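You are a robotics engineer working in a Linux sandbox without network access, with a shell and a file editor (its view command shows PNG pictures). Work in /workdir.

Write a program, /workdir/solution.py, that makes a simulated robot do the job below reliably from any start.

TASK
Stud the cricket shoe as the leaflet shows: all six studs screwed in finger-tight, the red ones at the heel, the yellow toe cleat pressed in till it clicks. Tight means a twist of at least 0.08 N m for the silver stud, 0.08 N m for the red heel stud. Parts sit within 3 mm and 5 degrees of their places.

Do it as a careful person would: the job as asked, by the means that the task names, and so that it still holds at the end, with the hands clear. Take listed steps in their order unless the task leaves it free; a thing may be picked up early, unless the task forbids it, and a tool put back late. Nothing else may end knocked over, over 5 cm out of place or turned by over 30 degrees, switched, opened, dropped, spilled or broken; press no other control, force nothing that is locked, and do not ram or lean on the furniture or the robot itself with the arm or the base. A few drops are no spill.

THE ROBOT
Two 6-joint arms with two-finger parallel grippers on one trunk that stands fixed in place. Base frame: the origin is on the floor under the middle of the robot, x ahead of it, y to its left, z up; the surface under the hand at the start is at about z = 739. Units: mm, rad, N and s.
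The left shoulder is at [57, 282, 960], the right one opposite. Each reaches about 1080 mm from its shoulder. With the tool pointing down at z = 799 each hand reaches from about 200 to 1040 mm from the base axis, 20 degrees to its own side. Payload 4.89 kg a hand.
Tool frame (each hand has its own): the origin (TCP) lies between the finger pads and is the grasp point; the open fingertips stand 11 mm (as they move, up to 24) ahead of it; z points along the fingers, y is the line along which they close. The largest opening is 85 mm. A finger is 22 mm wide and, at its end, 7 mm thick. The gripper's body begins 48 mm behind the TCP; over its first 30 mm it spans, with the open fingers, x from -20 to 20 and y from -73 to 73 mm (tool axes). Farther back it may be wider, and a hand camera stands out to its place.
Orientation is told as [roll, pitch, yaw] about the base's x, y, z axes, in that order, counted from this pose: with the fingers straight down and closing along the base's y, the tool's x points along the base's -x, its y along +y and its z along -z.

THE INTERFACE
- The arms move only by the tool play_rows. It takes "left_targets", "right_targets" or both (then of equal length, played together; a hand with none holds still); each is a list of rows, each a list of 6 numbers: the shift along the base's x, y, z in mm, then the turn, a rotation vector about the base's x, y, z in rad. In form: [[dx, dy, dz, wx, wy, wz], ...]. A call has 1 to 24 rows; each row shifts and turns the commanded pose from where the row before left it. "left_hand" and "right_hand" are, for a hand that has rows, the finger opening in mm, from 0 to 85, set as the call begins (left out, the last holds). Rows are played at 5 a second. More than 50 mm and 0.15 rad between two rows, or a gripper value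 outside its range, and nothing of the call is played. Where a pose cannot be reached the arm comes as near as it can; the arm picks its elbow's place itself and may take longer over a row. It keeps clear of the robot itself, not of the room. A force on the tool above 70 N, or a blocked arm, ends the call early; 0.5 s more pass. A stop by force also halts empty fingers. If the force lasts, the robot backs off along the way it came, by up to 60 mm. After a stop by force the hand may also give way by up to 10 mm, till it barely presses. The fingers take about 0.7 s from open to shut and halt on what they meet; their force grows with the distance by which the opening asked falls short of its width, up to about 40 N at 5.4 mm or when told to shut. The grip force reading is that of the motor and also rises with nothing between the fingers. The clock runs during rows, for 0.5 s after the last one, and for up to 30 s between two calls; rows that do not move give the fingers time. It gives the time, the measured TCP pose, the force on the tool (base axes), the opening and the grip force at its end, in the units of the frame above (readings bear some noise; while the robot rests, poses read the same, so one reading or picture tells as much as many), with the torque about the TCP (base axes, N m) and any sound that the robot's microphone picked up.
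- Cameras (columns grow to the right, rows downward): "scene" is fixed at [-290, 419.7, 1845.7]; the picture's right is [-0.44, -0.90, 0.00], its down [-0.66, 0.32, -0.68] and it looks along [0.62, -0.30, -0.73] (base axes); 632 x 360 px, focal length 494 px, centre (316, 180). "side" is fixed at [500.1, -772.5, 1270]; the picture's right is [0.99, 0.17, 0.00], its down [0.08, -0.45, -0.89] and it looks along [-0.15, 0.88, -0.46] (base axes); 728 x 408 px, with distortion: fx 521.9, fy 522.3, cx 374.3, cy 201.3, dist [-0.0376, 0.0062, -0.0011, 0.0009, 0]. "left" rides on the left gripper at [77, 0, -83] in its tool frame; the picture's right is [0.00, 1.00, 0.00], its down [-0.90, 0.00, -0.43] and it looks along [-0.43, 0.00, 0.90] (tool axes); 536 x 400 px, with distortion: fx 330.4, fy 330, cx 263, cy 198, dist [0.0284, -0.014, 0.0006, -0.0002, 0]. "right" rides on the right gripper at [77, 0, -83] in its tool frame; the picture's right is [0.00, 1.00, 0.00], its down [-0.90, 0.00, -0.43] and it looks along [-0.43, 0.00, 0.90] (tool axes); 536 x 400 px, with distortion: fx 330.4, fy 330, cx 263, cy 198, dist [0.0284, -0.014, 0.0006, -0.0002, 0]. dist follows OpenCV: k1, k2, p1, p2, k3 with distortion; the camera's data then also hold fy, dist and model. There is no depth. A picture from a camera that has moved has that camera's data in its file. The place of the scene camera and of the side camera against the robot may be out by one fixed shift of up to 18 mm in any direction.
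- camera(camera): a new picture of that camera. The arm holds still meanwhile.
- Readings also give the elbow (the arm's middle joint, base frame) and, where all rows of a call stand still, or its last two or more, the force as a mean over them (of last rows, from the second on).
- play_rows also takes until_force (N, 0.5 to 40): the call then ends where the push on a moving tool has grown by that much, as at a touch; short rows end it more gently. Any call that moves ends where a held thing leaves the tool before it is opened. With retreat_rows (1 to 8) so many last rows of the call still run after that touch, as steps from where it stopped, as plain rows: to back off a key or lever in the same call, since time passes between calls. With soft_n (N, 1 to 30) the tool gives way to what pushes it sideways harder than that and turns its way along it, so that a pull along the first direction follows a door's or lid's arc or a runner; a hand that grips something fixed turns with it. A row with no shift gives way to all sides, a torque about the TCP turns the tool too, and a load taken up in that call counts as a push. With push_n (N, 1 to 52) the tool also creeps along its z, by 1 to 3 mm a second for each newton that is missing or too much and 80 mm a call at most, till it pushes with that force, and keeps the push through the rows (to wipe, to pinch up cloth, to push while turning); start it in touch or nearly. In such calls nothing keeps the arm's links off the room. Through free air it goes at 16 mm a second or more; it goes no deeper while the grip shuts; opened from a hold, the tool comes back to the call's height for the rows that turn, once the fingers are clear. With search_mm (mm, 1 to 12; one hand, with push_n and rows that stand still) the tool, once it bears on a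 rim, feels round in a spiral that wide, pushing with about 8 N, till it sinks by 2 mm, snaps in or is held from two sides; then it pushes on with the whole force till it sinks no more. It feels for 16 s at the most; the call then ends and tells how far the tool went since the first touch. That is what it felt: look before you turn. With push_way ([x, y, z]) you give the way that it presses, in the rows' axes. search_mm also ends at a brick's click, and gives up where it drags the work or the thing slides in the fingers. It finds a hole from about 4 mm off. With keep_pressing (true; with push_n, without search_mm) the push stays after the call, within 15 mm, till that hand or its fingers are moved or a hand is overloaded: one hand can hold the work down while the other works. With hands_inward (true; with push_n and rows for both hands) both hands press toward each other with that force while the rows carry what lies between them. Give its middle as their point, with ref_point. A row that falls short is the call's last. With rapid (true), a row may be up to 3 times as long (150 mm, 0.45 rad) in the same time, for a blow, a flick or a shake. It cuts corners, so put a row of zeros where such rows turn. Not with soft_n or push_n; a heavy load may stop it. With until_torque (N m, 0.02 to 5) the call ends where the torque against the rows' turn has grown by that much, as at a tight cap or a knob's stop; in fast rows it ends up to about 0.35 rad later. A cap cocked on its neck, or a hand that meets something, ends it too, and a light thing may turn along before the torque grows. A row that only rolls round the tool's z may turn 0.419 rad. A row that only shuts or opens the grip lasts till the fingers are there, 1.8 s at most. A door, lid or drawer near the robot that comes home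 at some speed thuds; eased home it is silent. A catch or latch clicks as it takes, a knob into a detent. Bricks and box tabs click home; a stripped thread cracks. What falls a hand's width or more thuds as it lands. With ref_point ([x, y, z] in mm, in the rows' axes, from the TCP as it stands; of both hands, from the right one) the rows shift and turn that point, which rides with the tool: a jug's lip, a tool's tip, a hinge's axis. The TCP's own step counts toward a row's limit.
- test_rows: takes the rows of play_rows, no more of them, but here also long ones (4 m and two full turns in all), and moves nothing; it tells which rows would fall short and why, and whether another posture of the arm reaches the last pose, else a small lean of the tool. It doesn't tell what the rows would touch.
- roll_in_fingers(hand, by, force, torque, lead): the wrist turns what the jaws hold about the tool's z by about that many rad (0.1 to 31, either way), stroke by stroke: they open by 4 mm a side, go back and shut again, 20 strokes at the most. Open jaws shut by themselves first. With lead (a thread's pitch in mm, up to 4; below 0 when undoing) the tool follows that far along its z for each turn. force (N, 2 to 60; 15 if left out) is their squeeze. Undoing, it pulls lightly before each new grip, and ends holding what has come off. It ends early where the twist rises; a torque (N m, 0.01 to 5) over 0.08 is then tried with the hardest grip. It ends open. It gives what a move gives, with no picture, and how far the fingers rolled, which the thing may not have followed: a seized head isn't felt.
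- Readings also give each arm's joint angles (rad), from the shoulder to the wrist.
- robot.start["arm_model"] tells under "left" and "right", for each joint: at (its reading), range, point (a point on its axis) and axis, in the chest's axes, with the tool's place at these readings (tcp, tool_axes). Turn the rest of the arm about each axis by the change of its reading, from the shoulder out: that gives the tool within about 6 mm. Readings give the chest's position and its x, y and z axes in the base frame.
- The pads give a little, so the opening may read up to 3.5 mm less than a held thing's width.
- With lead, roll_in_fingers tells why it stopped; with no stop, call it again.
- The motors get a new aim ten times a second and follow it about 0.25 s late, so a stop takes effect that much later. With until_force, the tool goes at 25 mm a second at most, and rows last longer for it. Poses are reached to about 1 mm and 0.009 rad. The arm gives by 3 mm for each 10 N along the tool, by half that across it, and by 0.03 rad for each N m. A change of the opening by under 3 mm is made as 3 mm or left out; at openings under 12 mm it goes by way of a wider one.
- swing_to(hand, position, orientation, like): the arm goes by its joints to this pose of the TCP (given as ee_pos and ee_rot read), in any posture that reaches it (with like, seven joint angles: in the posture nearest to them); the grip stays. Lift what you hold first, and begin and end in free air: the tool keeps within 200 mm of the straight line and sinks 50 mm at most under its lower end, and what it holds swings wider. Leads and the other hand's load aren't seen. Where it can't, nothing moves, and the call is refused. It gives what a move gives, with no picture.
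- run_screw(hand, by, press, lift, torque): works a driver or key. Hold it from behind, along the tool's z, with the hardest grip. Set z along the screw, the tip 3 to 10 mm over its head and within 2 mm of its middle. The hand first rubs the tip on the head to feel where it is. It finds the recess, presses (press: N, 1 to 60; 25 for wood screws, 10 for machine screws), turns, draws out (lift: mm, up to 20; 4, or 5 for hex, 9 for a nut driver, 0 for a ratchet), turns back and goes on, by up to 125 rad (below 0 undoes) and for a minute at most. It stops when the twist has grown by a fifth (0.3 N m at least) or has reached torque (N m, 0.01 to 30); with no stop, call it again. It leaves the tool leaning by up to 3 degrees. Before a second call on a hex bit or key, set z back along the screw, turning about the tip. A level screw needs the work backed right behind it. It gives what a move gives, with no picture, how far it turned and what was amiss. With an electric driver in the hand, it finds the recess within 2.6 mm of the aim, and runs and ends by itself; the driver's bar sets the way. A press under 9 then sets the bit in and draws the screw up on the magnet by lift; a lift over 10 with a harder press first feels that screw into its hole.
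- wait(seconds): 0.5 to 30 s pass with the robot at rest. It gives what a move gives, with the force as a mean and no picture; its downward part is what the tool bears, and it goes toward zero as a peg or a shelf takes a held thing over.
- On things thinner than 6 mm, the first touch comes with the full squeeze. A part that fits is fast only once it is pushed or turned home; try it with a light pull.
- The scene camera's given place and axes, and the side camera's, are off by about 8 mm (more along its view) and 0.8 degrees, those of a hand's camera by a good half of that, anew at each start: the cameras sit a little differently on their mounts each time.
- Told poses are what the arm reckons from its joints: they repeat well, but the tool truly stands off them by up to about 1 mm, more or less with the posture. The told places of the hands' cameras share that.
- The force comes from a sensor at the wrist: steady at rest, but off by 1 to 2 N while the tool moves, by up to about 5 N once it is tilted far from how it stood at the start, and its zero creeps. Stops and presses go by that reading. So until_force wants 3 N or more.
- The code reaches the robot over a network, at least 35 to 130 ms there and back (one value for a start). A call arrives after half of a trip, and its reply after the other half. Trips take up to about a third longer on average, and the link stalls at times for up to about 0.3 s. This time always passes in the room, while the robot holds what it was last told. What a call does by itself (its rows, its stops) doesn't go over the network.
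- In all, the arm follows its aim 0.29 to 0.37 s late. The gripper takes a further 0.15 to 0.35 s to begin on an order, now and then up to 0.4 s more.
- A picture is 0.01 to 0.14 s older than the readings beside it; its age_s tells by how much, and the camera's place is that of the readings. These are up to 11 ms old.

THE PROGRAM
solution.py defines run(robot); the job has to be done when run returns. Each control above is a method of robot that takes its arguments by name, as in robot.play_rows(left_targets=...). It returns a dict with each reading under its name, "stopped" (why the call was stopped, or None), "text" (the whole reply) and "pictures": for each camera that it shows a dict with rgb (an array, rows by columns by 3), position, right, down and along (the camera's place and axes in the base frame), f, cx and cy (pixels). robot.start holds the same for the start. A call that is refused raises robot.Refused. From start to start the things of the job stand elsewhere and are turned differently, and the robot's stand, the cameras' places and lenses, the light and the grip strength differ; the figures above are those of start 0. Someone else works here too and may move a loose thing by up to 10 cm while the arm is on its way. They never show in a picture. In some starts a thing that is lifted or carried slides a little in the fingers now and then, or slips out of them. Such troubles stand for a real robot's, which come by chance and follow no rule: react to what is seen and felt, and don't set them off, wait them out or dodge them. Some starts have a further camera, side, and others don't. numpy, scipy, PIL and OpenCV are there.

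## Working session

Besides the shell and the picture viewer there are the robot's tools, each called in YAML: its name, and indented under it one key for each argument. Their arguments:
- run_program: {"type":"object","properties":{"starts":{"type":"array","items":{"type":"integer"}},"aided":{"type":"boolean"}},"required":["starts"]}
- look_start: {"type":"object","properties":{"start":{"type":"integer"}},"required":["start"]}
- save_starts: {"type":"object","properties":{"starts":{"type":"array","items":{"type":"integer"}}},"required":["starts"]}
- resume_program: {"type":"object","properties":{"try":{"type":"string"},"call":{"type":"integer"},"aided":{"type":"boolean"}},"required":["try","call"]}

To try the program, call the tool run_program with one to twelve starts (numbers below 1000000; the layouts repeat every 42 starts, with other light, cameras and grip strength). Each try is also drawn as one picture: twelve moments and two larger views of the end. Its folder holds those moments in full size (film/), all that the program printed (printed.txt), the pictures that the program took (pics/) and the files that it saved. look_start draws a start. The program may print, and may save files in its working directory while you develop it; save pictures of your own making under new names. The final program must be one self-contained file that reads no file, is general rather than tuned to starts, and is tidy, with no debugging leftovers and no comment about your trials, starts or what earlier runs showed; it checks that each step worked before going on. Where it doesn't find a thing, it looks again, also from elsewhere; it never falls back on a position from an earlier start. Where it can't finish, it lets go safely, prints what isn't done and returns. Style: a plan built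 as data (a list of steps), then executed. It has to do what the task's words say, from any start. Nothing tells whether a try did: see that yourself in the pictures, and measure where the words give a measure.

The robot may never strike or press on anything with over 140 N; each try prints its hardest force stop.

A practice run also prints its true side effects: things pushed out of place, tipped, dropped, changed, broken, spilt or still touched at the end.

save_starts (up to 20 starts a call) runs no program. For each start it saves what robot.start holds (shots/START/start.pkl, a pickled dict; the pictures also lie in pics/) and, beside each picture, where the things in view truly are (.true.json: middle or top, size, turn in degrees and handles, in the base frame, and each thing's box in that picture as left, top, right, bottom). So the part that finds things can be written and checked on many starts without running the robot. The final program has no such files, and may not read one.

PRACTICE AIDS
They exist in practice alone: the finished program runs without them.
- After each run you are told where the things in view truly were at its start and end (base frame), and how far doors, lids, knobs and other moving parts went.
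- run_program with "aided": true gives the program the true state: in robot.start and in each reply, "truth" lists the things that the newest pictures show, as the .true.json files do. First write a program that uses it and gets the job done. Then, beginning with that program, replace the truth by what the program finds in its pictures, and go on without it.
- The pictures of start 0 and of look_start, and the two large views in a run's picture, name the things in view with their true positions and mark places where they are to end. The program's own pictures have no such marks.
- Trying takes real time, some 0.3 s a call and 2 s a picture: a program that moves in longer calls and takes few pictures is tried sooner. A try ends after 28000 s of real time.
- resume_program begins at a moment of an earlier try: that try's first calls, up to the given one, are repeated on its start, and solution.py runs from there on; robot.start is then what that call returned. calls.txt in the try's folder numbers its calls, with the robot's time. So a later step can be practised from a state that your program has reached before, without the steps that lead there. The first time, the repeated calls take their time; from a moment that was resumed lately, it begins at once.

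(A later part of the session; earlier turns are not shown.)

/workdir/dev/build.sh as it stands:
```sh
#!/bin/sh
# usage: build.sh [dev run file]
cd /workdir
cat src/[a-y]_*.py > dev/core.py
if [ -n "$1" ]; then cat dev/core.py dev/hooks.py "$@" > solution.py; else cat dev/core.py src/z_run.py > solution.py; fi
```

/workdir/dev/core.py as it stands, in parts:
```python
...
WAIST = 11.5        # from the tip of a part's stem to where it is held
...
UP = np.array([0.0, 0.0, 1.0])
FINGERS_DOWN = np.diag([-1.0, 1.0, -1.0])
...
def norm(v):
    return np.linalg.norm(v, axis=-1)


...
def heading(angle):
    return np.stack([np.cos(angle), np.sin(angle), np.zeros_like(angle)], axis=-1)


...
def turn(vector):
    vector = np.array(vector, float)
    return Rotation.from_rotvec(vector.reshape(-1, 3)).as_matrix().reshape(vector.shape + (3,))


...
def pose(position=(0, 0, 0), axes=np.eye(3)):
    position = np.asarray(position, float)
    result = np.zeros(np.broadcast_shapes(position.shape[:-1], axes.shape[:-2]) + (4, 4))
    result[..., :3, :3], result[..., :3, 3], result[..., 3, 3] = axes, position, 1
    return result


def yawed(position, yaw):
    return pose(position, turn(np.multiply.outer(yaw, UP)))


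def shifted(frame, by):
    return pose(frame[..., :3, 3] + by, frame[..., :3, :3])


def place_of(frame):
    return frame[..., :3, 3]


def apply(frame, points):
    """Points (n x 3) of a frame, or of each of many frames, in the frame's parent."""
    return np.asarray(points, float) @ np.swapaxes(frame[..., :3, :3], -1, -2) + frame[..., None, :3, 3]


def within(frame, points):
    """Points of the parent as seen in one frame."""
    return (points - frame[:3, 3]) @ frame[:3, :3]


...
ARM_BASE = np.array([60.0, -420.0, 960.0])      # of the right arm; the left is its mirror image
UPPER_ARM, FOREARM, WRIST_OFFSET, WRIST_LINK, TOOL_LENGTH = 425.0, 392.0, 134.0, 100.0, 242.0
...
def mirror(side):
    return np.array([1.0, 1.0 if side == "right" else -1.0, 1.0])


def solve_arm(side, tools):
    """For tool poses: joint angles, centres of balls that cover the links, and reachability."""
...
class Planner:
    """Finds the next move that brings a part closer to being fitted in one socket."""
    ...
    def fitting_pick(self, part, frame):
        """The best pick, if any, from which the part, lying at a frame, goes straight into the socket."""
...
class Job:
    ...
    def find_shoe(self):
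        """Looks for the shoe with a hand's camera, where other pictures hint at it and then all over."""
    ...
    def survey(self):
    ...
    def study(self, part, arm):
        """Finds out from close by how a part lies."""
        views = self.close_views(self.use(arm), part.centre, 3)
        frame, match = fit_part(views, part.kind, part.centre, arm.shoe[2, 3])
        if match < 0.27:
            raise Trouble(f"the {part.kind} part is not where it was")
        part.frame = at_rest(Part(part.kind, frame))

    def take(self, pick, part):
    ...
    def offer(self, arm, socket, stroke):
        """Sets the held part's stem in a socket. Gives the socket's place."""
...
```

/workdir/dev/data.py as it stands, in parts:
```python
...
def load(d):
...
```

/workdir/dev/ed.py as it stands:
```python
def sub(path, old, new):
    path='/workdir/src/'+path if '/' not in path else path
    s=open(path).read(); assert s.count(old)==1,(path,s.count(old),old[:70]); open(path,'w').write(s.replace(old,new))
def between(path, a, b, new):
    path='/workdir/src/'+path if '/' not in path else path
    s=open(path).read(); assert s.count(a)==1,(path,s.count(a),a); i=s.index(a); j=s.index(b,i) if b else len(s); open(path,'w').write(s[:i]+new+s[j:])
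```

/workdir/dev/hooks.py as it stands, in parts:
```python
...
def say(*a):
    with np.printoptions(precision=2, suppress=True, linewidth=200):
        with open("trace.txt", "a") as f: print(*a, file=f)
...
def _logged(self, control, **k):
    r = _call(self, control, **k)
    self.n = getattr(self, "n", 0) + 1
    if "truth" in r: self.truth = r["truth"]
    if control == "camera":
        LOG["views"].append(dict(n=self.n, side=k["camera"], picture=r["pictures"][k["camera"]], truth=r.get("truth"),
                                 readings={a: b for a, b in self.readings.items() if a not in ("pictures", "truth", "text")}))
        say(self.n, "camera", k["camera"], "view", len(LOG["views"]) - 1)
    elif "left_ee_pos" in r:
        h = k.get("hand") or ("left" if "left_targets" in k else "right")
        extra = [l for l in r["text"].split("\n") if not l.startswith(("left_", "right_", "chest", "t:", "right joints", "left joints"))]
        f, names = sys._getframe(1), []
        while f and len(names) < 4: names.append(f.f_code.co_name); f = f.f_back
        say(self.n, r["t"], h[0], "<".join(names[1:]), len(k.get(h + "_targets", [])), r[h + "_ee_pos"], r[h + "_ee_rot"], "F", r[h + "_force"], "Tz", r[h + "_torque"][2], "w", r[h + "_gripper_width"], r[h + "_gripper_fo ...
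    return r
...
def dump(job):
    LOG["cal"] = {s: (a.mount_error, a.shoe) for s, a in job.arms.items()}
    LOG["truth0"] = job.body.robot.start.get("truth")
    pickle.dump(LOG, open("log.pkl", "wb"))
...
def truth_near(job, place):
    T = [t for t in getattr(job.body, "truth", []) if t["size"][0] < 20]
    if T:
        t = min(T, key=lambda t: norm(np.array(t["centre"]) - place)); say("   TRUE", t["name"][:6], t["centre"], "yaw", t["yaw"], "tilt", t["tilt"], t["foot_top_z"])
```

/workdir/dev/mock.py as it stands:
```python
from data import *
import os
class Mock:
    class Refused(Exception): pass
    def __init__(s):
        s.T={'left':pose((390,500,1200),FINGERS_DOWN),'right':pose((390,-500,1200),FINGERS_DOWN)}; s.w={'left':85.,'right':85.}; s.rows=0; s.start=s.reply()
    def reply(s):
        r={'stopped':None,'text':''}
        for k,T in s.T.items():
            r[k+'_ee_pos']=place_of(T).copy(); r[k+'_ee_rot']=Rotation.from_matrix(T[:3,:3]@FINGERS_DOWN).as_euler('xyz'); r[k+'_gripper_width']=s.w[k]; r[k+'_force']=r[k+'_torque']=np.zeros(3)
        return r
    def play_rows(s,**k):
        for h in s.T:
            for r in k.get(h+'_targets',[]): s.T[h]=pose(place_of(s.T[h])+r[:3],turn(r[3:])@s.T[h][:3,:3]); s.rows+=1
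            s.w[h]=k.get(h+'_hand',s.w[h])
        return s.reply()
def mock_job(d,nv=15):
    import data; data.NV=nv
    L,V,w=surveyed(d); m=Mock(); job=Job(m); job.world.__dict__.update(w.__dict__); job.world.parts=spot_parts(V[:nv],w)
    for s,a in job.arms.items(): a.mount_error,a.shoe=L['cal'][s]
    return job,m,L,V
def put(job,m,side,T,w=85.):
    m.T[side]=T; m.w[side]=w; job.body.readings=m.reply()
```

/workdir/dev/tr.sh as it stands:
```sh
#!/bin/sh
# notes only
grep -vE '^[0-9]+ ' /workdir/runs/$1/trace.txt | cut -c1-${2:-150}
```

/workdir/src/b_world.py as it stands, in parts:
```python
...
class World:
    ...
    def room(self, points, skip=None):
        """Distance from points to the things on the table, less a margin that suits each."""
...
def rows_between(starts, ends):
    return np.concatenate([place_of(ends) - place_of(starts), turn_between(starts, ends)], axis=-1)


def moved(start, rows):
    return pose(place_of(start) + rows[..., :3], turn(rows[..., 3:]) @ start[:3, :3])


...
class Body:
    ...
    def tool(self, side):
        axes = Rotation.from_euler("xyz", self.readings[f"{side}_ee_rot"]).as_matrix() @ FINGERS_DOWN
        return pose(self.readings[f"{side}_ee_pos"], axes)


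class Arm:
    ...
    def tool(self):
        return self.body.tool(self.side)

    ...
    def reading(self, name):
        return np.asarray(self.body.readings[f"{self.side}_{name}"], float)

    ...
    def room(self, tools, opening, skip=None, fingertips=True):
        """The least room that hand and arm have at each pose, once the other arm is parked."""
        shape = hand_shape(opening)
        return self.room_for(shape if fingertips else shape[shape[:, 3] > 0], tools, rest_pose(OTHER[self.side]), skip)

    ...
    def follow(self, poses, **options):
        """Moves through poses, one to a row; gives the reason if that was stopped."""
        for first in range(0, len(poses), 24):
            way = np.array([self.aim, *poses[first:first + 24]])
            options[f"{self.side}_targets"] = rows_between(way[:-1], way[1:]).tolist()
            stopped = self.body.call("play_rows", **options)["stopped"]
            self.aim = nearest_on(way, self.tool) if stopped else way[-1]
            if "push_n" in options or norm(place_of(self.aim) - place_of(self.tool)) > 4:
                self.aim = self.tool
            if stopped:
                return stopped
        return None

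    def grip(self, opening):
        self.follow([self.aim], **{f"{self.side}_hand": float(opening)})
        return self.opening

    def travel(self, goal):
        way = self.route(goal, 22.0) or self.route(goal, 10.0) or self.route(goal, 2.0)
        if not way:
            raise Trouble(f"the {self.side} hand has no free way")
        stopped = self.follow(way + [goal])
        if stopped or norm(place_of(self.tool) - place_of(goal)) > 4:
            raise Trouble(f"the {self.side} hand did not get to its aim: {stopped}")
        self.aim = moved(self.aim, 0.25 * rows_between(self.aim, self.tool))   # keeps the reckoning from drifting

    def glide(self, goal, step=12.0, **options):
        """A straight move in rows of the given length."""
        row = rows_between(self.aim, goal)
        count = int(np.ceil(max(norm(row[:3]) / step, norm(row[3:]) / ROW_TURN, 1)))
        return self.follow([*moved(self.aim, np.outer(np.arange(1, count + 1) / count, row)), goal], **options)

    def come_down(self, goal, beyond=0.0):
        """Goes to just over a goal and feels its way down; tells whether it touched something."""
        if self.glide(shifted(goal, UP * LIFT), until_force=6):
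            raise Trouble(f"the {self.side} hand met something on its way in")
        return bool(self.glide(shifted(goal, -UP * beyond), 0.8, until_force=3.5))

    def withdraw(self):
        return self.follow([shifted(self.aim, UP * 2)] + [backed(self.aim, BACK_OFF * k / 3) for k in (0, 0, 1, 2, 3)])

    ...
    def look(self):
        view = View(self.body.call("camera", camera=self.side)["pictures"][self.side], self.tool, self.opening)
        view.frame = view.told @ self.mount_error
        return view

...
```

View /tmp/v/a.png

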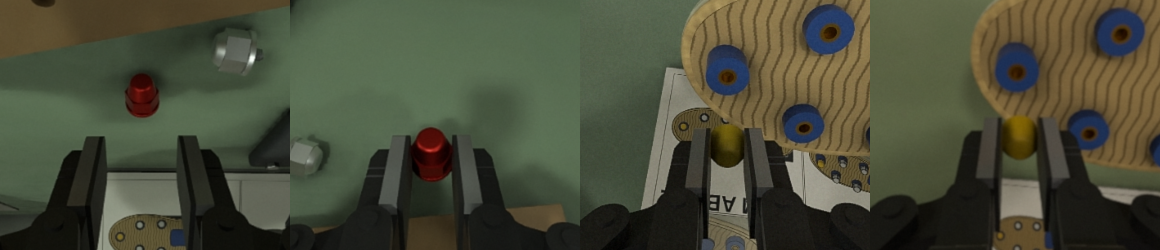

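```bash
cd /workdir && sed -i 's/\*\[e\[:90\] for e in extra\]/*[e[:160] for e in extra]/' dev/hooks.py && cat > dev/run3.py <<'EOF'
def run(robot):
    job=Job(robot); a=min(job.arms.values(),key=lambda a:a.tool[2,3]); c=place_of(a.tool)-UP*25
    a.glide(shifted(a.aim,-3*UP),.5,until_force=3.5); truth_near(job,c)
    for k in range(14):
        a.glide(shifted(a.aim,-UP)); truth_near(job,c)
        if k==0 or 'sound' in a.body.readings['text']: print({k:v for k,v in a.body.readings.items() if not k.startswith(('left','right','chest','t','pic'))})
    a.glide(shifted(a.tool,0*UP)); a.glide(shifted(a.tool,2*UP)); truth_near(job,c);a.glide(shifted(a.aim,-2*UP))
    a.grip(26); a.withdraw(); a.look(); truth_near(job,c)
EOF
sh dev/build.sh dev/run3.py
```

```text
(no output)
```

resume_program:
  try: "011_start8"
  call: 130
  aided: true

```text
start 8: the program ran to its end; ended at 264 s after 21 calls; force stops 0; side effects: none; picture: runs/013_start8/film.png
truly, at the start (base frame, mm): silver stud middle [720.0, 142.0, 747.0], turned -96.0 degrees; silver stud middle [648.0, -51.0, 747.0], turned 149.0 degrees; silver stud middle [708.0, -124.0, 745.0], turned -90.0 degrees; silver stud middle [619.0, -255.0, 745.0], turned 100.0 degrees; red heel stud middle [741.0, 99.0, 745.0], turned -119.0 degrees; red heel stud middle [750.0, -159.0, 745.0], turned -175.0 degrees; yellow toe cleat middle [733.0, 1.0, 744.0], turned 141.0 degrees; orange nozzle middle [692.0, 268.0, 781.0], turned -87.0 degrees
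truly, at the end (base frame, mm): silver stud middle [720.0, 142.0, 747.0], turned -96.0 degrees; silver stud middle [648.0, -51.0, 747.0], turned 149.0 degrees; silver stud middle [708.0, -124.0, 745.0], turned -90.0 degrees; silver stud middle [619.0, -255.0, 745.0], turned 100.0 degrees; red heel stud middle [741.0, 99.0, 745.0], turned -119.0 degrees; red heel stud middle [742.0, -181.0, 749.0], turned -168.0 degrees; yellow toe cleat middle [830.0, -150.0, 913.0], turned 126.0 degrees; long stud block middle [665.0, -169.0, 746.0], turned -70.0 degrees; stud leaflet middle [1017.0, 17.0, 869.0], turned -89.0 degrees; black riser middle [776.0, -358.0, 758.0], turned -81.0 degrees; dark side brush middle [898.0, -382.0, 753.0], turned -85.0 degrees; orange clamp knob middle [687.0, -376.0, 745.0], turned -85.0 degrees; short stud block middle [666.0, 74.0, 746.0], turned -85.0 degrees; flat tread brush middle [709.0, -504.0, 757.0], turned -87.0 degrees
{'stopped': None}
```

```bash
cd /workdir && sed -E 's/follow<[a-z_<]*//; s/\[-?0\.[0-9]+, -?0\.[0-9]+, -?[0-9]\.[0-9]{2,}\] F/F/' runs/013_start8/trace.txt | cut -c1-170 | awk '/TRUE/{printf " |%s %s %s", $(NF-2),$(NF-1),$NF; next}{printf "\n%s",$0}'
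```

```text
1 240.7 r glide<run<<module> 7 [827.5, -150.4, 938.9] F [0.0, 0.6, 1.3] Tz 0.0 w 14.8 31.2 stopped in row 7 (right hand): the force on the tool changed by as much as was  |0 [905.0, 923.0]
2 241.8 r glide<run<<module> 2 [827.7, -150.4, 938.6] F [0.3, 0.5, 2.9] Tz 0.0 w 14.8 30.6 |0 [904.0, 923.0]
3 242.9 r glide<run<<module> 2 [827.7, -150.3, 938.6] F [0.1, 0.3, 4.9] Tz 0.01 w 14.8 30.4 |0 [904.0, 923.0]
4 244.0 r glide<run<<module> 2 [827.7, -150.3, 938.6] F [-0.2, 0.4, 6.6] Tz 0.0 w 14.8 30.7 |0 [904.0, 923.0]
5 245.2 r glide<run<<module> 2 [827.7, -150.3, 938.5] F [-0.5, 0.2, 8.4] Tz 0.0 w 14.8 30.6 |0 [904.0, 923.0]
6 246.3 r glide<run<<module> 2 [827.6, -150.3, 938.5] F [-0.7, 0.0, 10.2] Tz 0.0 w 14.8 31.4 |0 [904.0, 923.0]
7 247.4 r glide<run<<module> 2 [827.6, -150.3, 938.4] F [-1.0, -0.2, 11.7] Tz 0.0 w 14.8 30.6 |0 [904.0, 923.0]
8 248.5 r glide<run<<module> 2 [827.3, -150.3, 937.5] F [-1.8, -0.5, 11.9] Tz -0.02 w 14.8 30.9 heard: snap |0 [903.0, 922.0]
9 249.6 r glide<run<<module> 2 [827.2, -150.3, 937.4] F [-1.2, -0.5, 13.5] Tz -0.01 w 14.8 30.8 |1 [903.0, 922.0]
10 250.7 r glide<run<<module> 2 [827.2, -150.3, 937.3] F [-1.3, -0.5, 15.5] Tz 0.0 w 14.8 30.6 |0 [903.0, 922.0]
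11 251.8 r glide<run<<module> 2 [827.1, -150.3, 937.2] F [-1.2, -0.4, 17.4] Tz -0.02 w 14.8 31.0 |0 [903.0, 922.0]
12 252.9 r glide<run<<module> 2 [827.2, -150.3, 937.1] F [-4.7, -0.3, 19.1] Tz -0.02 w 14.8 30.3 |0 [903.0, 922.0]
13 254.1 r glide<run<<module> 2 [827.2, -150.3, 937.0] F [-4.9, -0.3, 18.9] Tz -0.02 w 14.8 30.5 |0 [903.0, 922.0]
14 255.2 r glide<run<<module> 2 [827.0, -150.2, 936.9] F [-5.0, -0.4, 20.6] Tz -0.02 w 14.8 31.0 |0 [903.0, 922.0]
15 256.3 r glide<run<<module> 2 [827.0, -150.2, 936.8] F [-5.1, -0.5, 22.5] Tz -0.02 w 14.8 30.9 |0 [903.0, 922.0]
16 257.4 r glide<run<<module> 2 [827.0, -150.2, 936.8] F [-1.6, -0.7, 19.1] Tz -0.02 w 14.8 30.5
17 258.5 r glide<run<<module> 2 [827.0, -150.2, 936.8] F [-1.0, -0.4, 15.5] Tz -0.02 w 14.8 30.9 |0 [903.0, 922.0]
18 259.6 r glide<run<<module> 2 [827.0, -150.2, 936.8] F [-1.2, -0.5, 17.3] Tz -0.03 w 14.8 30.2
19 261.9 r grip<run<<module> 1 [827.0, -150.2, 936.8] F [0.1, -0.1, 0.5] Tz 0.01 w 25.6 0.0
20 263.9 r withdraw<run<<module> 6 [822.7, -151.1, 969.6] F [0.1, 0.2, -0.4] Tz -0.02 w 25.6 0.0
21 camera right view 0 |0 [903.0, 922.0]
```

```bash
cd /workdir && python3 - <<'EOF'
import sys; sys.path.insert(0,'dev')
from ed import *
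sub('b_world.py','''            if "push_n" in options or norm(place_of(self.aim) - place_of(self.tool)) > 4:
                self.aim = self.tool
''','')
sub('b_world.py','''place_of(goal)) > 4:
''','''place_of(goal)) > 4:
            self.aim = self.tool
''')
EOF
cat > dev/run3.py <<'EOF'
def run(robot):
    job=Job(robot)
    try:
        job.find_shoe(); job.survey(); w=job.world; arms=list(job.arms.values())
        kind,socket='silver','near ball'
        P=Planner(w,arms,socket,kind)
        for part in [p for p in w.parts if p.kind==kind]:
            try:
                job.study(part,job.arms['right' if within(w.shoe,part.centre)[0]>-20 else 'left'])
                pick=P.fitting_pick(part,part.frame)
                if pick: job.take(pick,part); break
            except Trouble as e: print(e)
        a=pick.arm; st=P.strokes[a,pick.grasp.lean]
        mouth=job.offer(a,socket,st); truth_near(job,mouth); T=a.aim
        for d in [(x,0,0) for x in (-3,-2,-1,1,2,3)]+[(0,y,0) for y in (-3,-2,-1,1,2,3,0)]:
            a.glide(shifted(a.aim,5*UP)); a.come_down(shifted(T,np.array(d,float)),3); t1=apply(a.tool@a.load.frame,[-UP*WAIST])[0]-mouth
            a.glide(shifted(a.aim,-2*UP))
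            say('OFF',d[:2],t1,apply(a.tool@a.load.frame,[-UP*WAIST])[0]-mouth,a.reading('force'))
        a.glide(shifted(a.aim,UP))
        def spin(by,n,**k):
            c=yawed(mouth,0.); return a.follow([shifted(yawed(mouth,-t)@np.linalg.inv(c)@a.aim,-UP*t*.8/2/np.pi) for t in np.linspace(0,by,n+1)[1:]],**k)
        for by in (0.0,0.25,0.25,0.55,1):
            spin(by,4); say('TURN',by,a.reading('force'),a.reading('torque'),a.body.readings.get('heard'))
            h=a.aim; a.glide(shifted(h,4*UP),1.); say('PULL',apply(a.tool@a.load.frame,[-UP*WAIST])[0]-mouth,a.reading('force')); truth_near(job,mouth); a.glide(h,1.)
    finally: dump(job)
EOF
sh dev/build.sh dev/run3.py
```

```text
(no output)
```

run_program:
  starts: [8,9]
  aided: true

```text
start 8: the program crashed; ended at 16 s after 8 calls; force stops 0; side effects: none; picture: runs/014_start8/film.png
truly, at the start (base frame, mm): silver stud middle [720.0, 142.0, 747.0], turned -96.0 degrees; silver stud middle [648.0, -51.0, 747.0], turned 149.0 degrees; silver stud middle [708.0, -124.0, 745.0], turned -90.0 degrees; silver stud middle [619.0, -255.0, 745.0], turned 100.0 degrees; red heel stud middle [741.0, 99.0, 745.0], turned -119.0 degrees; red heel stud middle [750.0, -159.0, 745.0], turned -175.0 degrees; yellow toe cleat middle [733.0, 1.0, 744.0], turned 141.0 degrees; orange nozzle middle [692.0, 268.0, 781.0], turned -87.0 degrees
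truly, at the end (base frame, mm): silver stud middle [720.0, 142.0, 747.0], turned -96.0 degrees; silver stud middle [648.0, -51.0, 747.0], turned 149.0 degrees; silver stud middle [708.0, -124.0, 745.0], turned -90.0 degrees; silver stud middle [619.0, -255.0, 745.0], turned 100.0 degrees; red heel stud middle [741.0, 99.0, 745.0], turned -119.0 degrees; red heel stud middle [750.0, -159.0, 745.0], turned -175.0 degrees; yellow toe cleat middle [733.0, 1.0, 744.0], turned 141.0 degrees; long stud block middle [665.0, -169.0, 746.0], turned -70.0 degrees; short stud block middle [666.0, 74.0, 746.0], turned -85.0 degrees; black riser middle [776.0, -358.0, 758.0], turned -81.0 degrees; orange clamp knob middle [687.0, -376.0, 745.0], turned -85.0 degrees; stud leaflet middle [1017.0, 17.0, 869.0], turned -89.0 degrees
Traceback (most recent call last):
  File "solution.py", line 1416, in run
    job.find_shoe(); job.survey(); w=job.world; arms=list(job.arms.values())
                     ~~~~~~~~~~^^
  File "solution.py", line 1297, in survey
    views = self.calibrate_hand(side) + self.view_table(side)
            ~~~~~~~~~~~~~~~~~~~^^^^^^
  File "solution.py", line 1260, in calibrate_hand
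    arm.travel(tools[best])
    ~~~~~~~~~~^^^^^^^^^^^^^
  File "solution.py", line 569, in travel
    raise Trouble(f"the {self.side} hand did not get to its aim: {stopped}")
<run_path>.Trouble: the left hand did not get to its aim: None

start 9: the program ran to its end; ended at 224 s after 121 calls; force stops 0; side effects: stud is still touched; picture: runs/014_start9/film.png
truly, at the start (base frame, mm): silver stud middle [367.0, 136.0, 754.0], turned -2.0 degrees; silver stud middle [334.0, -137.0, 755.0], turned 82.0 degrees; silver stud middle [299.0, -187.0, 755.0], turned 172.0 degrees; silver stud middle [324.0, -298.0, 755.0], turned 167.0 degrees; red heel stud middle [375.0, -41.0, 753.0], turned -75.0 degrees; red heel stud middle [436.0, -239.0, 753.0], turned -140.0 degrees; yellow toe cleat middle [310.0, -93.0, 753.0], turned -151.0 degrees; long stud block middle [389.0, -223.0, 755.0], turned -88.0 degrees; long air duct middle [588.0, 273.0, 806.0], turned -85.0 degrees; black riser middle [465.0, -431.0, 767.0], turned -84.0 degrees; orange nozzle middle [418.0, 198.0, 790.0], turned -90.0 degrees; short air duct middle [590.0, 203.0, 779.0], turned -85.0 degrees; orange nozzle middle [461.0, 275.0, 790.0], turned -90.0 degrees; dark side brush middle [586.0, -462.0, 762.0], turned -88.0 degrees; orange clamp knob middle [375.0, -444.0, 754.0], turned -88.0 degrees
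truly, at the end (base frame, mm): silver stud middle [367.0, 136.0, 754.0], turned -2.0 degrees; silver stud middle [499.0, -136.0, 927.0], turned 83.0 degrees; silver stud middle [299.0, -187.0, 755.0], turned 172.0 degrees; silver stud middle [324.0, -298.0, 755.0], turned 167.0 degrees; red heel stud middle [375.0, -41.0, 753.0], turned -75.0 degrees; red heel stud middle [436.0, -239.0, 753.0], turned -140.0 degrees; yellow toe cleat middle [310.0, -93.0, 753.0], turned -151.0 degrees; long stud block middle [389.0, -223.0, 755.0], turned -88.0 degrees; short stud block middle [386.0, 38.0, 755.0], turned -77.0 degrees; black riser middle [465.0, -431.0, 767.0], turned -84.0 degrees; stud leaflet middle [839.0, -205.0, 878.0], turned -83.0 degrees; orange nozzle middle [418.0, 198.0, 790.0], turned -90.0 degrees; orange clamp knob middle [375.0, -444.0, 754.0], turned -88.0 degrees; dark side brush middle [586.0, -462.0, 762.0], turned -88.0 degrees; short air duct middle [590.0, 203.0, 779.0], turned -85.0 degrees; flat tread brush middle [390.0, -573.0, 766.0], turned -90.0 degrees
```

```bash
cd /workdir && dev/tr.sh 014_start8; dev/tr.sh 014_start9
```

```text
   > fit_part silver [ 333.85 -137.27  757.43] tilt 1 match 0.57 off guess [ 1.72 -0.07  1.35]
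   > track silver shift(tool) [0.42 0.4  0.23] match 0.42 at [ 0.    1.23 64.87]
   > track silver shift(tool) [-0.42 -0.   -0.36] match 0.42 at [ 0.12  0.   22.2 ]
socket shift [-0.01  0.2   0.1 ]
touched True [ 0.37 -0.18 -0.27] axis [-0. -0.  1.]
   TRUE silver [501.0, -137.0, 927.0] yaw -160.0 tilt 0 [917.0, 937.0]
OFF (-3, 0) [-2.89 -0.29  0.53] [-2.86 -0.35  0.53] [-0.3  0.6  4.4]
OFF (-2, 0) [0.43 0.18 0.53] [0.42 0.14 0.43] [5.3 0.6 4. ]
OFF (-1, 0) [ 0.54 -0.15  0.93] [ 0.56 -0.21  0.93] [3.4 2.2 4.3]
OFF (1, 0) [ 0.67 -0.58  1.23] [ 0.63 -0.55  1.23] [-2.9  2.4  4.9]
OFF (2, 0) [ 0.24 -0.42  2.83] [ 0.35 -0.35  2.83] [-5.9  3.7  5.2]
OFF (3, 0) [ 3.51 -0.3   3.63] [ 3.52 -0.33  3.63] [0.1 0.4 4.5]
OFF (0, -3) [-0.19 -3.6   3.43] [-0.18 -3.63  3.43] [0.  0.5 4.4]
OFF (0, -2) [ 0.64 -0.78  3.03] [ 0.66 -0.73  3.03] [0.7 5.4 5.2]
OFF (0, -1) [ 0.73 -0.95  2.93] [ 0.72 -1.02  2.83] [0.4 2.8 4.3]
OFF (0, 1) [0.42 0.18 4.93] [0.42 0.28 3.73] [0.2 0.1 2.5]
OFF (0, 2) [0.1  1.24 3.83] [0.13 1.25 3.83] [0.2 0.5 4.1]
OFF (0, 3) [-0.    1.64  3.73] [0.02 1.67 3.73] [-0.6 -2.   4.2]
OFF (0, 0) [ 0.1  -0.66  3.63] [ 0.13 -0.65  3.63] [0.3 0.6 4.3]
TURN 0.0 [0.5 0.1 2.8] [0.   0.08 0.01] None
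PULL [ 0.13 -0.55  6.43] [ 0.4  0.4 -0.5]
   TRUE silver [501.0, -139.0, 930.0] yaw -160.0 tilt 6 [919.0, 941.0]
TURN 0.25 [0.1 0.  2.4] [0.01 0.11 0.01] None
PULL [-0.14 -0.74  6.63] [ 0.5 -0.2 -0.5]
   TRUE silver [500.0, -139.0, 930.0] yaw -174.0 tilt 6 [919.0, 941.0]
TURN 0.25 [-0.2  0.6  3.2] [-0.01  0.08  0.  ] None
PULL [ 0.17 -0.86  6.33] [ 0.5 -0.2 -0.3]
   TRUE silver [500.0, -139.0, 930.0] yaw 171.0 tilt 6 [919.0, 941.0]
TURN 0.55 [0.6 0.1 2.9] [-0.03  0.08  0.  ] None
PULL [ 0.45 -0.89  6.33] [ 0.6  0.3 -0.5]
   TRUE silver [500.0, -139.0, 930.0] yaw 140.0 tilt 6 [919.0, 941.0]
TURN 1 [0.1 0.7 2.6] [-0.02  0.02  0.01] None
PULL [ 0.57 -0.4   6.33] [ 0.4 -0.1 -0.4]
   TRUE silver [499.0, -136.0, 930.0] yaw 83.0 tilt 6 [919.0, 941.0]
```

```bash
cd /workdir && wc -l solution.py; cut -c1-250 runs/014_start8/trace.txt | tail -4; awk '/^touched/{c++} c==1' runs/014_start9/trace.txt | sed -E 's/follow<[a-z_<]*//; s/stopped in (row [0-9]+).*/\1/' | cut -c1-140 | head -32
```

```text
1437 solution.py
5 camera left view 1
6 13.2 l travel<calibrate_hand<survey 24 [751.4, -52.2, 1076.8] [0.419, 0.077, -1.479] F [-0.2, 0.3, -0.4] Tz -0.03 w 85.3 0.0
7 camera left view 2
8 16.0 l travel<calibrate_hand<survey 11 [667.3, -141.0, 1064.6] [0.068, 1.014, -2.536] F [-1.8, -0.3, -0.9] Tz -0.1 w 85.3 0.1 left hand out of reach, approached as far as the arm can: row 10 (row 10: the arm would meet the robot's body; short by 5.
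touched True [ 0.37 -0.18 -0.27] axis [-0. -0.  1.]
   TRUE silver [501.0, -137.0, 927.0] yaw -160.0 tilt 0 [917.0, 937.0]
54 117.5 l glide<run<<module> 2 [501.0, -136.9, 956.2] [-0.002, -0.002, 1.918] F [0.5, 0.2, 0.0] Tz 0.0 w 14.8 34.6
55 118.7 l glide<come_down<run 2 [498.4, -137.6, 959.2] [-0.002, -0.002, 1.918] F [0.7, 0.3, -0.4] Tz 0.01 w 14.8 34.9
56 122.0 l glide<come_down<run 15 [497.6, -137.2, 951.5] [-0.002, -0.002, 1.918] F [0.2, -0.1, 0.5] Tz 0.03 w 14.8 34.3 row 13
57 123.3 l glide<run<<module> 2 [497.6, -137.2, 951.5] [-0.002, 0.0, 1.918] F [-0.3, 0.6, 4.4] Tz 0.03 w 14.8 35.1
OFF (-3, 0) [-2.89 -0.29  0.53] [-2.86 -0.35  0.53] [-0.3  0.6  4.4]
58 124.6 l glide<run<<module> 2 [497.6, -137.1, 954.6] [-0.002, -0.002, 1.918] F [0.3, 0.2, -0.2] Tz 0.02 w 14.8 35.2
59 125.8 l glide<come_down<run 2 [498.6, -137.5, 958.6] [-0.002, -0.002, 1.918] F [0.1, 0.1, -0.2] Tz 0.02 w 14.8 34.5
60 128.7 l glide<come_down<run 15 [500.8, -136.7, 951.5] [-0.005, 0.0, 1.918] F [3.3, 1.5, 0.5] Tz 0.03 w 14.8 34.5 row 11
61 129.9 l glide<run<<module> 2 [500.7, -136.7, 951.4] [-0.007, 0.002, 1.92] F [5.3, 0.6, 4.0] Tz 0.02 w 14.8 35.2
OFF (-2, 0) [0.43 0.18 0.53] [0.42 0.14 0.43] [5.3 0.6 4. ]
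62 131.1 l glide<run<<module> 2 [498.3, -137.0, 954.3] [-0.002, -0.001, 1.918] F [0.4, 0.4, -0.2] Tz 0.02 w 14.8 34.5
63 132.3 l glide<come_down<run 2 [500.0, -137.6, 958.3] [-0.002, -0.001, 1.918] F [0.7, 0.2, -0.8] Tz 0.01 w 14.8 34.6
64 135.2 l glide<come_down<run 15 [501.0, -137.0, 951.9] [-0.002, 0.0, 1.918] F [0.9, 0.7, 0.1] Tz 0.01 w 14.8 34.2 row 11
65 136.4 l glide<run<<module> 2 [500.9, -137.1, 951.9] [-0.006, 0.0, 1.918] F [3.4, 2.2, 4.3] Tz 0.0 w 14.8 34.6
OFF (-1, 0) [ 0.54 -0.15  0.93] [ 0.56 -0.21  0.93] [3.4 2.2 4.3]
66 137.7 l glide<run<<module> 2 [499.2, -137.6, 954.8] [0.0, -0.002, 1.918] F [0.6, 0.5, -0.3] Tz 0.01 w 14.8 34.2
67 138.9 l glide<come_down<run 2 [501.9, -137.4, 959.2] [-0.002, -0.002, 1.918] F [0.4, 0.5, -0.5] Tz 0.01 w 14.8 34.3
68 141.6 l glide<come_down<run 15 [501.2, -137.4, 952.2] [0.0, 0.0, 1.918] F [-0.2, 0.2, 0.5] Tz -0.02 w 14.8 34.6 row 10
69 142.9 l glide<run<<module> 2 [501.2, -137.5, 952.2] [0.0, -0.004, 1.918] F [-2.9, 2.4, 4.9] Tz -0.02 w 14.8 35.0
OFF (1, 0) [ 0.67 -0.58  1.23] [ 0.63 -0.55  1.23] [-2.9  2.4  4.9]
70 144.1 l glide<run<<module> 2 [502.2, -137.9, 955.4] [-0.002, 0.0, 1.918] F [0.1, 0.1, 0.0] Tz 0.0 w 14.8 34.6
71 145.4 l glide<come_down<run 2 [502.4, -137.2, 958.5] [-0.002, -0.002, 1.918] F [0.6, 0.4, -0.5] Tz -0.02 w 14.8 34.5
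72 147.6 l glide<come_down<run 15 [501.1, -137.3, 953.8] [0.009, -0.005, 1.918] F [-3.4, 2.1, 1.3] Tz -0.02 w 14.8 34.7 row 8
73 148.8 l glide<run<<module> 2 [501.1, -137.3, 953.8] [0.005, -0.006, 1.918] F [-5.9, 3.7, 5.2] Tz 0.02 w 14.8 33.9
OFF (2, 0) [ 0.24 -0.42  2.83] [ 0.35 -0.35  2.83] [-5.9  3.7  5.2]
74 150.1 l glide<run<<module> 2 [502.9, -138.0, 956.7] [0.002, 0.0, 1.918] F [0.4, -0.2, -0.1] Tz -0.02 w 14.8 35.3
75 151.3 l glide<come_down<run 2 [503.4, -137.0, 959.1] [0.002, 0.0, 1.918] F [0.4, 0.3, -0.7] Tz 0.0 w 14.8 34.9
76 153.7 l glide<come_down<run 15 [504.1, -137.1, 954.6] [0.002, 0.0, 1.918] F [0.5, 0.1, 0.6] Tz 0.01 w 14.8 34.2 row 9
77 154.9 l glide<run<<module> 2 [504.1, -137.1, 954.6] [0.002, 0.001, 1.918] F [0.1, 0.4, 4.5] Tz 0.01 w 14.8 35.3
OFF (3, 0) [ 3.51 -0.3   3.63] [ 3.52 -0.33  3.63] [0.1 0.4 4.5]
```

```bash
cd /workdir && tail -3 runs/014_start8/calls.txt | cut -c1-600; grep -l "out of reach" runs/*/trace.txt; cd dev; python3 - <<'EOF'
from mock import *
import re
for f in sorted(glob.glob('/workdir/runs/*/trace.txt')):
  for l in open(f):
    m=re.match(r'\d+ [\d.]+ ([lr]) \S+ \d+ (\[.*?\]) (\[.*?\])',l)
    if not m: continue
    side={'l':'left','r':'right'}[m[1]]; T=pose(eval(m[2]),Rotation.from_euler('xyz',eval(m[3])).as_matrix()@FINGERS_DOWN)
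    q=solve_arm(side,T)[0]
    if 'out of reach' in l or q[4]>2.5:
        job=Job(Mock()); a=job.arms[side]; job.world.room=lambda p,skip=None: np.full(p.shape[:-1],1e3)
        print(f[14:26],q,a.room(T[None],85),'OUT' if 'out of reach' in l else '')
EOF
```

```text
6 13.2 s play_rows
7 13.3 s camera
8 16.0 s play_rows
runs/011_start8/trace.txt
runs/014_start8/trace.txt
011_start0/t [ 1.09  0.59  2.1   2.65  2.53 -1.5 ] [43.83] 
011_start0/t [ 1.09  0.59  2.1   2.64  2.53 -1.5 ] [43.87] 
011_start8/t [ 0.83  0.8   1.02  2.15  2.54 -1.92] [114.07] OUT
011_start8/t [ 0.66  1.01  1.56  3.14  2.5  -1.98] [18.61] 
011_start8/t [ 0.67  1.05  1.56  3.24  2.54 -2.29] [7.28] 
011_start8/t [ 0.63  1.11  1.51  3.3   2.52 -2.36] [-74.06] 
011_start8/t [ 0.63  1.11  1.51  3.29  2.52 -2.35] [-223.72] 
011_start8/t [ 0.62  1.11  1.51  3.3   2.52 -2.35] [-223.72] 
011_start8/t [ 0.63  1.12  1.5   3.29  2.53 -2.35] [-222.39] 
011_start8/t [ 0.62  1.11  1.51  3.3   2.52 -2.35] [-223.04] 
011_start8/t [ 0.63  1.11  1.51  3.29  2.52 -2.35] [-220.04] 
011_start8/t [ 0.63  1.12  1.5   3.3   2.52 -2.35] [-296.5] 
011_start8/t [ 0.63  1.12  1.5   3.3   2.52 -2.35] [-299.5] 
011_start8/t [ 0.67  1.05  1.56  3.24  2.55 -2.29] [7.26] 
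011_start9/t [ 1.18  0.72  2.01  2.77  2.57 -1.63] [10.32] 
011_start9/t [ 1.12  0.78  2.01  2.93  2.56 -1.73] [12.06] 
011_start9/t [ 1.12  0.79  2.01  2.94  2.56 -1.73] [7.36] 
011_start9/t [ 1.12  0.8   2.01  2.94  2.56 -1.73] [-11.09] 
011_start9/t [ 1.12  0.8   2.01  2.94  2.56 -1.73] [-5.09] 
011_start9/t [ 1.18  0.71  2.01  2.78  2.56 -1.63] [11.66] 
014_start8/t [ 0.83  0.8   1.02  2.16  2.55 -1.93] [114.07] OUT
```

```bash
cd /workdir && cat > dev/run4.py <<'EOF'
def run(robot):
    job=Job(robot); a=job.arms['left']; print([l for l in robot.start['text'].split('\n') if 'reach' in l])
    T=a.tool; q0=solve_arm('left',T)[0]
    def at(q):
        r=least_squares(lambda x:solve_arm('left',moved(T,x))[0]-q,np.zeros(6),x_scale=[100]*3+[1]*3).x
        return robot.test_rows(left_targets=[r.tolist()])
    o=at(q0+[0,0,0,0,.1,0]); print({k:v for k,v in o.items() if k!='pictures'})
    o=at(q0+[0,0,0,0,-.2,0]); print({k:v for k,v in o.items() if k!='pictures'})
    def scan():
        for k in range(6):
            d=np.eye(6)[k]+(np.eye(6)[3] if k in(1,2) else 0)
            print(k,''.join('X' if 'body' in at(q0+d*s)['text'] else '.' for s in (-.8,-.4,-.2,-.1,-.04,.04,.1,.2,.4,.8)),end='  ')
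        print()
    scan(); b=job.arms['right']; b.glide(shifted(b.aim,np.array([0,-150.,0])),40); scan()
EOF
sh dev/build.sh dev/run4.py
```

```text
(no output)
```

resume_program:
  try: "014_start8"
  call: 8

```text
start 8: the program ran to its end; ended at 29 s after 123 calls; force stops 0; side effects: none; picture: runs/015_start8/film.png
truly, at the start (base frame, mm): silver stud middle [720.0, 142.0, 747.0], turned -96.0 degrees; silver stud middle [648.0, -51.0, 747.0], turned 149.0 degrees; silver stud middle [708.0, -124.0, 745.0], turned -90.0 degrees; silver stud middle [619.0, -255.0, 745.0], turned 100.0 degrees; red heel stud middle [741.0, 99.0, 745.0], turned -119.0 degrees; red heel stud middle [750.0, -159.0, 745.0], turned -175.0 degrees; yellow toe cleat middle [733.0, 1.0, 744.0], turned 141.0 degrees; orange nozzle middle [692.0, 268.0, 781.0], turned -87.0 degrees
truly, at the end (base frame, mm): silver stud middle [720.0, 142.0, 747.0], turned -96.0 degrees; silver stud middle [648.0, -51.0, 747.0], turned 149.0 degrees; silver stud middle [708.0, -124.0, 745.0], turned -90.0 degrees; silver stud middle [619.0, -255.0, 745.0], turned 100.0 degrees; red heel stud middle [741.0, 99.0, 745.0], turned -119.0 degrees; red heel stud middle [750.0, -159.0, 745.0], turned -175.0 degrees; yellow toe cleat middle [733.0, 1.0, 744.0], turned 141.0 degrees; long stud block middle [665.0, -169.0, 746.0], turned -70.0 degrees; short stud block middle [666.0, 74.0, 746.0], turned -85.0 degrees; black riser middle [776.0, -358.0, 758.0], turned -81.0 degrees; orange clamp knob middle [687.0, -376.0, 745.0], turned -85.0 degrees; stud leaflet middle [1017.0, 17.0, 869.0], turned -89.0 degrees
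["left hand out of reach, approached as far as the arm can: row 10 (row 10: the arm would meet the robot's body; short by 5.0 mm and 0.052 rad)"]
{'stopped': None, 'text': "left hand would fall short: row 1 (row 1: the arm would meet the robot's body; short by 24.0 mm and 0.105 rad; no clear posture reaches the last pose from here; it does with the tool turned by [-0.087, -0.07, -0.227] rad about the base axes)", 'left hand would fall short': "row 1 (row 1: the arm would meet the robot's body; short by 24.0 mm and 0.105 rad; no clear posture reaches the last pose from here; it does with the tool turned by [-0.087, -0.07, -0.227] rad about the base axes)"}
{'stopped': None, 'text': 'every row is in reach', 'every row is in reach': ''}
0 X........X  1 ......XXXX  2 ......XXXX  3 ......XXXX  4 .....XXXXX  5 XXXX......  
0 X........X  1 ......XXXX  2 ......XXXX  3 ......XXXX  4 .....XXXXX  5 XXXX......
```

```bash
cd /workdir && cat > dev/run4.py <<'EOF'
import re
def fk(side,q):
    pan,lift,elbow,w1,w2,w3=q; ahead,aside=heading(np.array(pan)),heading(np.array(pan+np.pi/2))
    bend=UPPER_ARM*(np.sin(lift)*ahead+np.cos(lift)*UP)+FOREARM*(np.sin(lift+elbow)*ahead+np.cos(lift+elbow)*UP)
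    t=w1-lift-elbow; link=np.cos(t)*ahead+np.sin(t)*UP; z=np.cos(w2)*aside+np.sin(w2)*np.cross(aside,link); x=turn(z*w3)@-link
    f=mirror(side); x,z2=x*f,z*f
    return pose((bend+WRIST_OFFSET*aside+WRIST_LINK*link+TOOL_LENGTH*z+ARM_BASE)*f,np.c_[x,np.cross(z2,x),z2])
def run(robot):
    job=Job(robot); a=job.arms['left']; job.world.room=lambda p,skip=None: np.full(p.shape[:-1],1e3)
    q0=np.array([0,.3,1.1,1.8,1.57,0]); qs=solve_arm('left',a.tool)[0]
    a.follow([fk('left',q) for q in np.linspace(qs,q0,40)[1:]]); out=[]
    for lim in (2.8,0.3):
      for w1 in np.arange(-.5,4.6,.5):
        line='%4.1f '%w1
        for w3 in np.arange(-2.8,2.9,.4):
            q1=q0.copy(); q1[3]=w1; q1[5]=w3; q2=q1.copy(); q2[4]=lim; q3=q1.copy(); q3[4]=lim+np.sign(1.57-lim)*.85
            Q=np.vstack([np.linspace(q0,q1,7)[1:],np.linspace(q3,q2,18)]); P=np.array([a.aim]+[fk('left',q) for q in Q])
            t=robot.test_rows(left_targets=rows_between(P[:-1],P[1:]).tolist())['text']; m=re.search(r'rows? (\d+)',t)
            k=int(m[1])-1 if m else 24; bad=np.flatnonzero(a.room(P[1:-1],85)<0); j=bad[0] if len(bad) else 24
            line+=('  .  ' if k==24 else '%.2f%s'%(Q[k,4],' ' if j<=k else '!'))
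        out.append(line)
    open('map.txt','w').write('\n'.join(out))
EOF
sh dev/build.sh dev/run4.py
```

```text
(no output)
```

resume_program:
  try: "014_start8"
  call: 8

```text
start 8: the program ran to its end; ended at 54 s after 332 calls; force stops 0; side effects: none; picture: runs/016_start8/film.png
truly, at the start (base frame, mm): silver stud middle [720.0, 142.0, 747.0], turned -96.0 degrees; silver stud middle [648.0, -51.0, 747.0], turned 149.0 degrees; silver stud middle [708.0, -124.0, 745.0], turned -90.0 degrees; silver stud middle [619.0, -255.0, 745.0], turned 100.0 degrees; red heel stud middle [741.0, 99.0, 745.0], turned -119.0 degrees; red heel stud middle [750.0, -159.0, 745.0], turned -175.0 degrees; yellow toe cleat middle [733.0, 1.0, 744.0], turned 141.0 degrees; orange nozzle middle [692.0, 268.0, 781.0], turned -87.0 degrees
truly, at the end (base frame, mm): silver stud middle [720.0, 142.0, 747.0], turned -96.0 degrees; silver stud middle [648.0, -51.0, 747.0], turned 149.0 degrees; silver stud middle [708.0, -124.0, 745.0], turned -90.0 degrees; silver stud middle [619.0, -255.0, 745.0], turned 100.0 degrees; red heel stud middle [741.0, 99.0, 745.0], turned -119.0 degrees; red heel stud middle [750.0, -159.0, 745.0], turned -175.0 degrees; yellow toe cleat middle [733.0, 1.0, 744.0], turned 141.0 degrees
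```

```bash
cd /workdir && cat runs/016_start8/map.txt
```

```text
-0.5 1.95 1.95 1.95 1.95 1.95 1.95 1.95 1.95 1.95 1.95 1.95 1.95 1.95 1.95 1.95 
 0.0   .  2.00!1.95!2.00!2.15 2.35   .    .    .  1.95!1.95!2.05!2.20!2.40   .  
 0.5   .  2.65!2.60!2.60!2.80!  .    .    .    .  2.60!2.60!2.60!2.80!  .    .  
 1.0   .  2.65!2.65!2.75!  .    .    .    .    .  2.65!2.65!2.75!  .    .    .  
 1.5   .  2.60!2.60!2.70!  .    .    .    .  2.80!2.60!2.60!2.75!  .    .    .  
 2.0   .  2.60!2.60!2.65!  .    .    .    .    .  2.60!2.60!2.70!  .    .    .  
 2.5   .  2.60!2.60!2.65!2.80!  .    .    .    .  2.55!2.55!2.65!  .    .    .  
 3.0   .  2.60!2.60!2.65!  .    .    .    .    .  2.60!2.60!2.70!  .    .    .  
 3.5   .  2.70!2.65!2.70!  .    .    .    .    .  2.65!2.65!2.70!  .    .    .  
 4.0 2.70!2.65!2.65!2.75   .    .    .  2.75!2.70!2.65!2.65!2.75!  .    .    .  
 4.5 2.50!2.50!2.55 2.70 2.80 2.80 2.70 2.50!2.50!2.50!2.60 2.75 2.80 2.80 2.65 
-0.5   .    .    .    .    .    .    .    .    .    .    .    .    .    .    .  
 0.0   .    .    .    .    .    .    .    .    .    .    .    .    .    .    .  
 0.5   .    .    .    .    .    .    .    .    .    .    .    .    .    .    .  
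 1.0   .    .    .    .    .    .    .    .    .    .    .    .    .    .    .  
 1.5   .    .    .    .    .    .    .    .    .    .    .    .    .    .    .  
 2.0   .    .    .    .    .    .    .    .    .    .    .    .    .    .    .  
 2.5   .    .    .    .    .    .    .    .    .    .    .    .    .    .    .  
 3.0   .    .    .    .    .    .    .    .    .    .    .    .    .    .    .  
 3.5   .    .    .    .    .    .    .    .    .    .    .    .    .    .    .  
 4.0   .    .    .    .    .    .    .    .    .    .    .    .    .    .    .  
 4.5   .    .    .    .    .    .    .    .    .    .    .    .    .    .    .  
```

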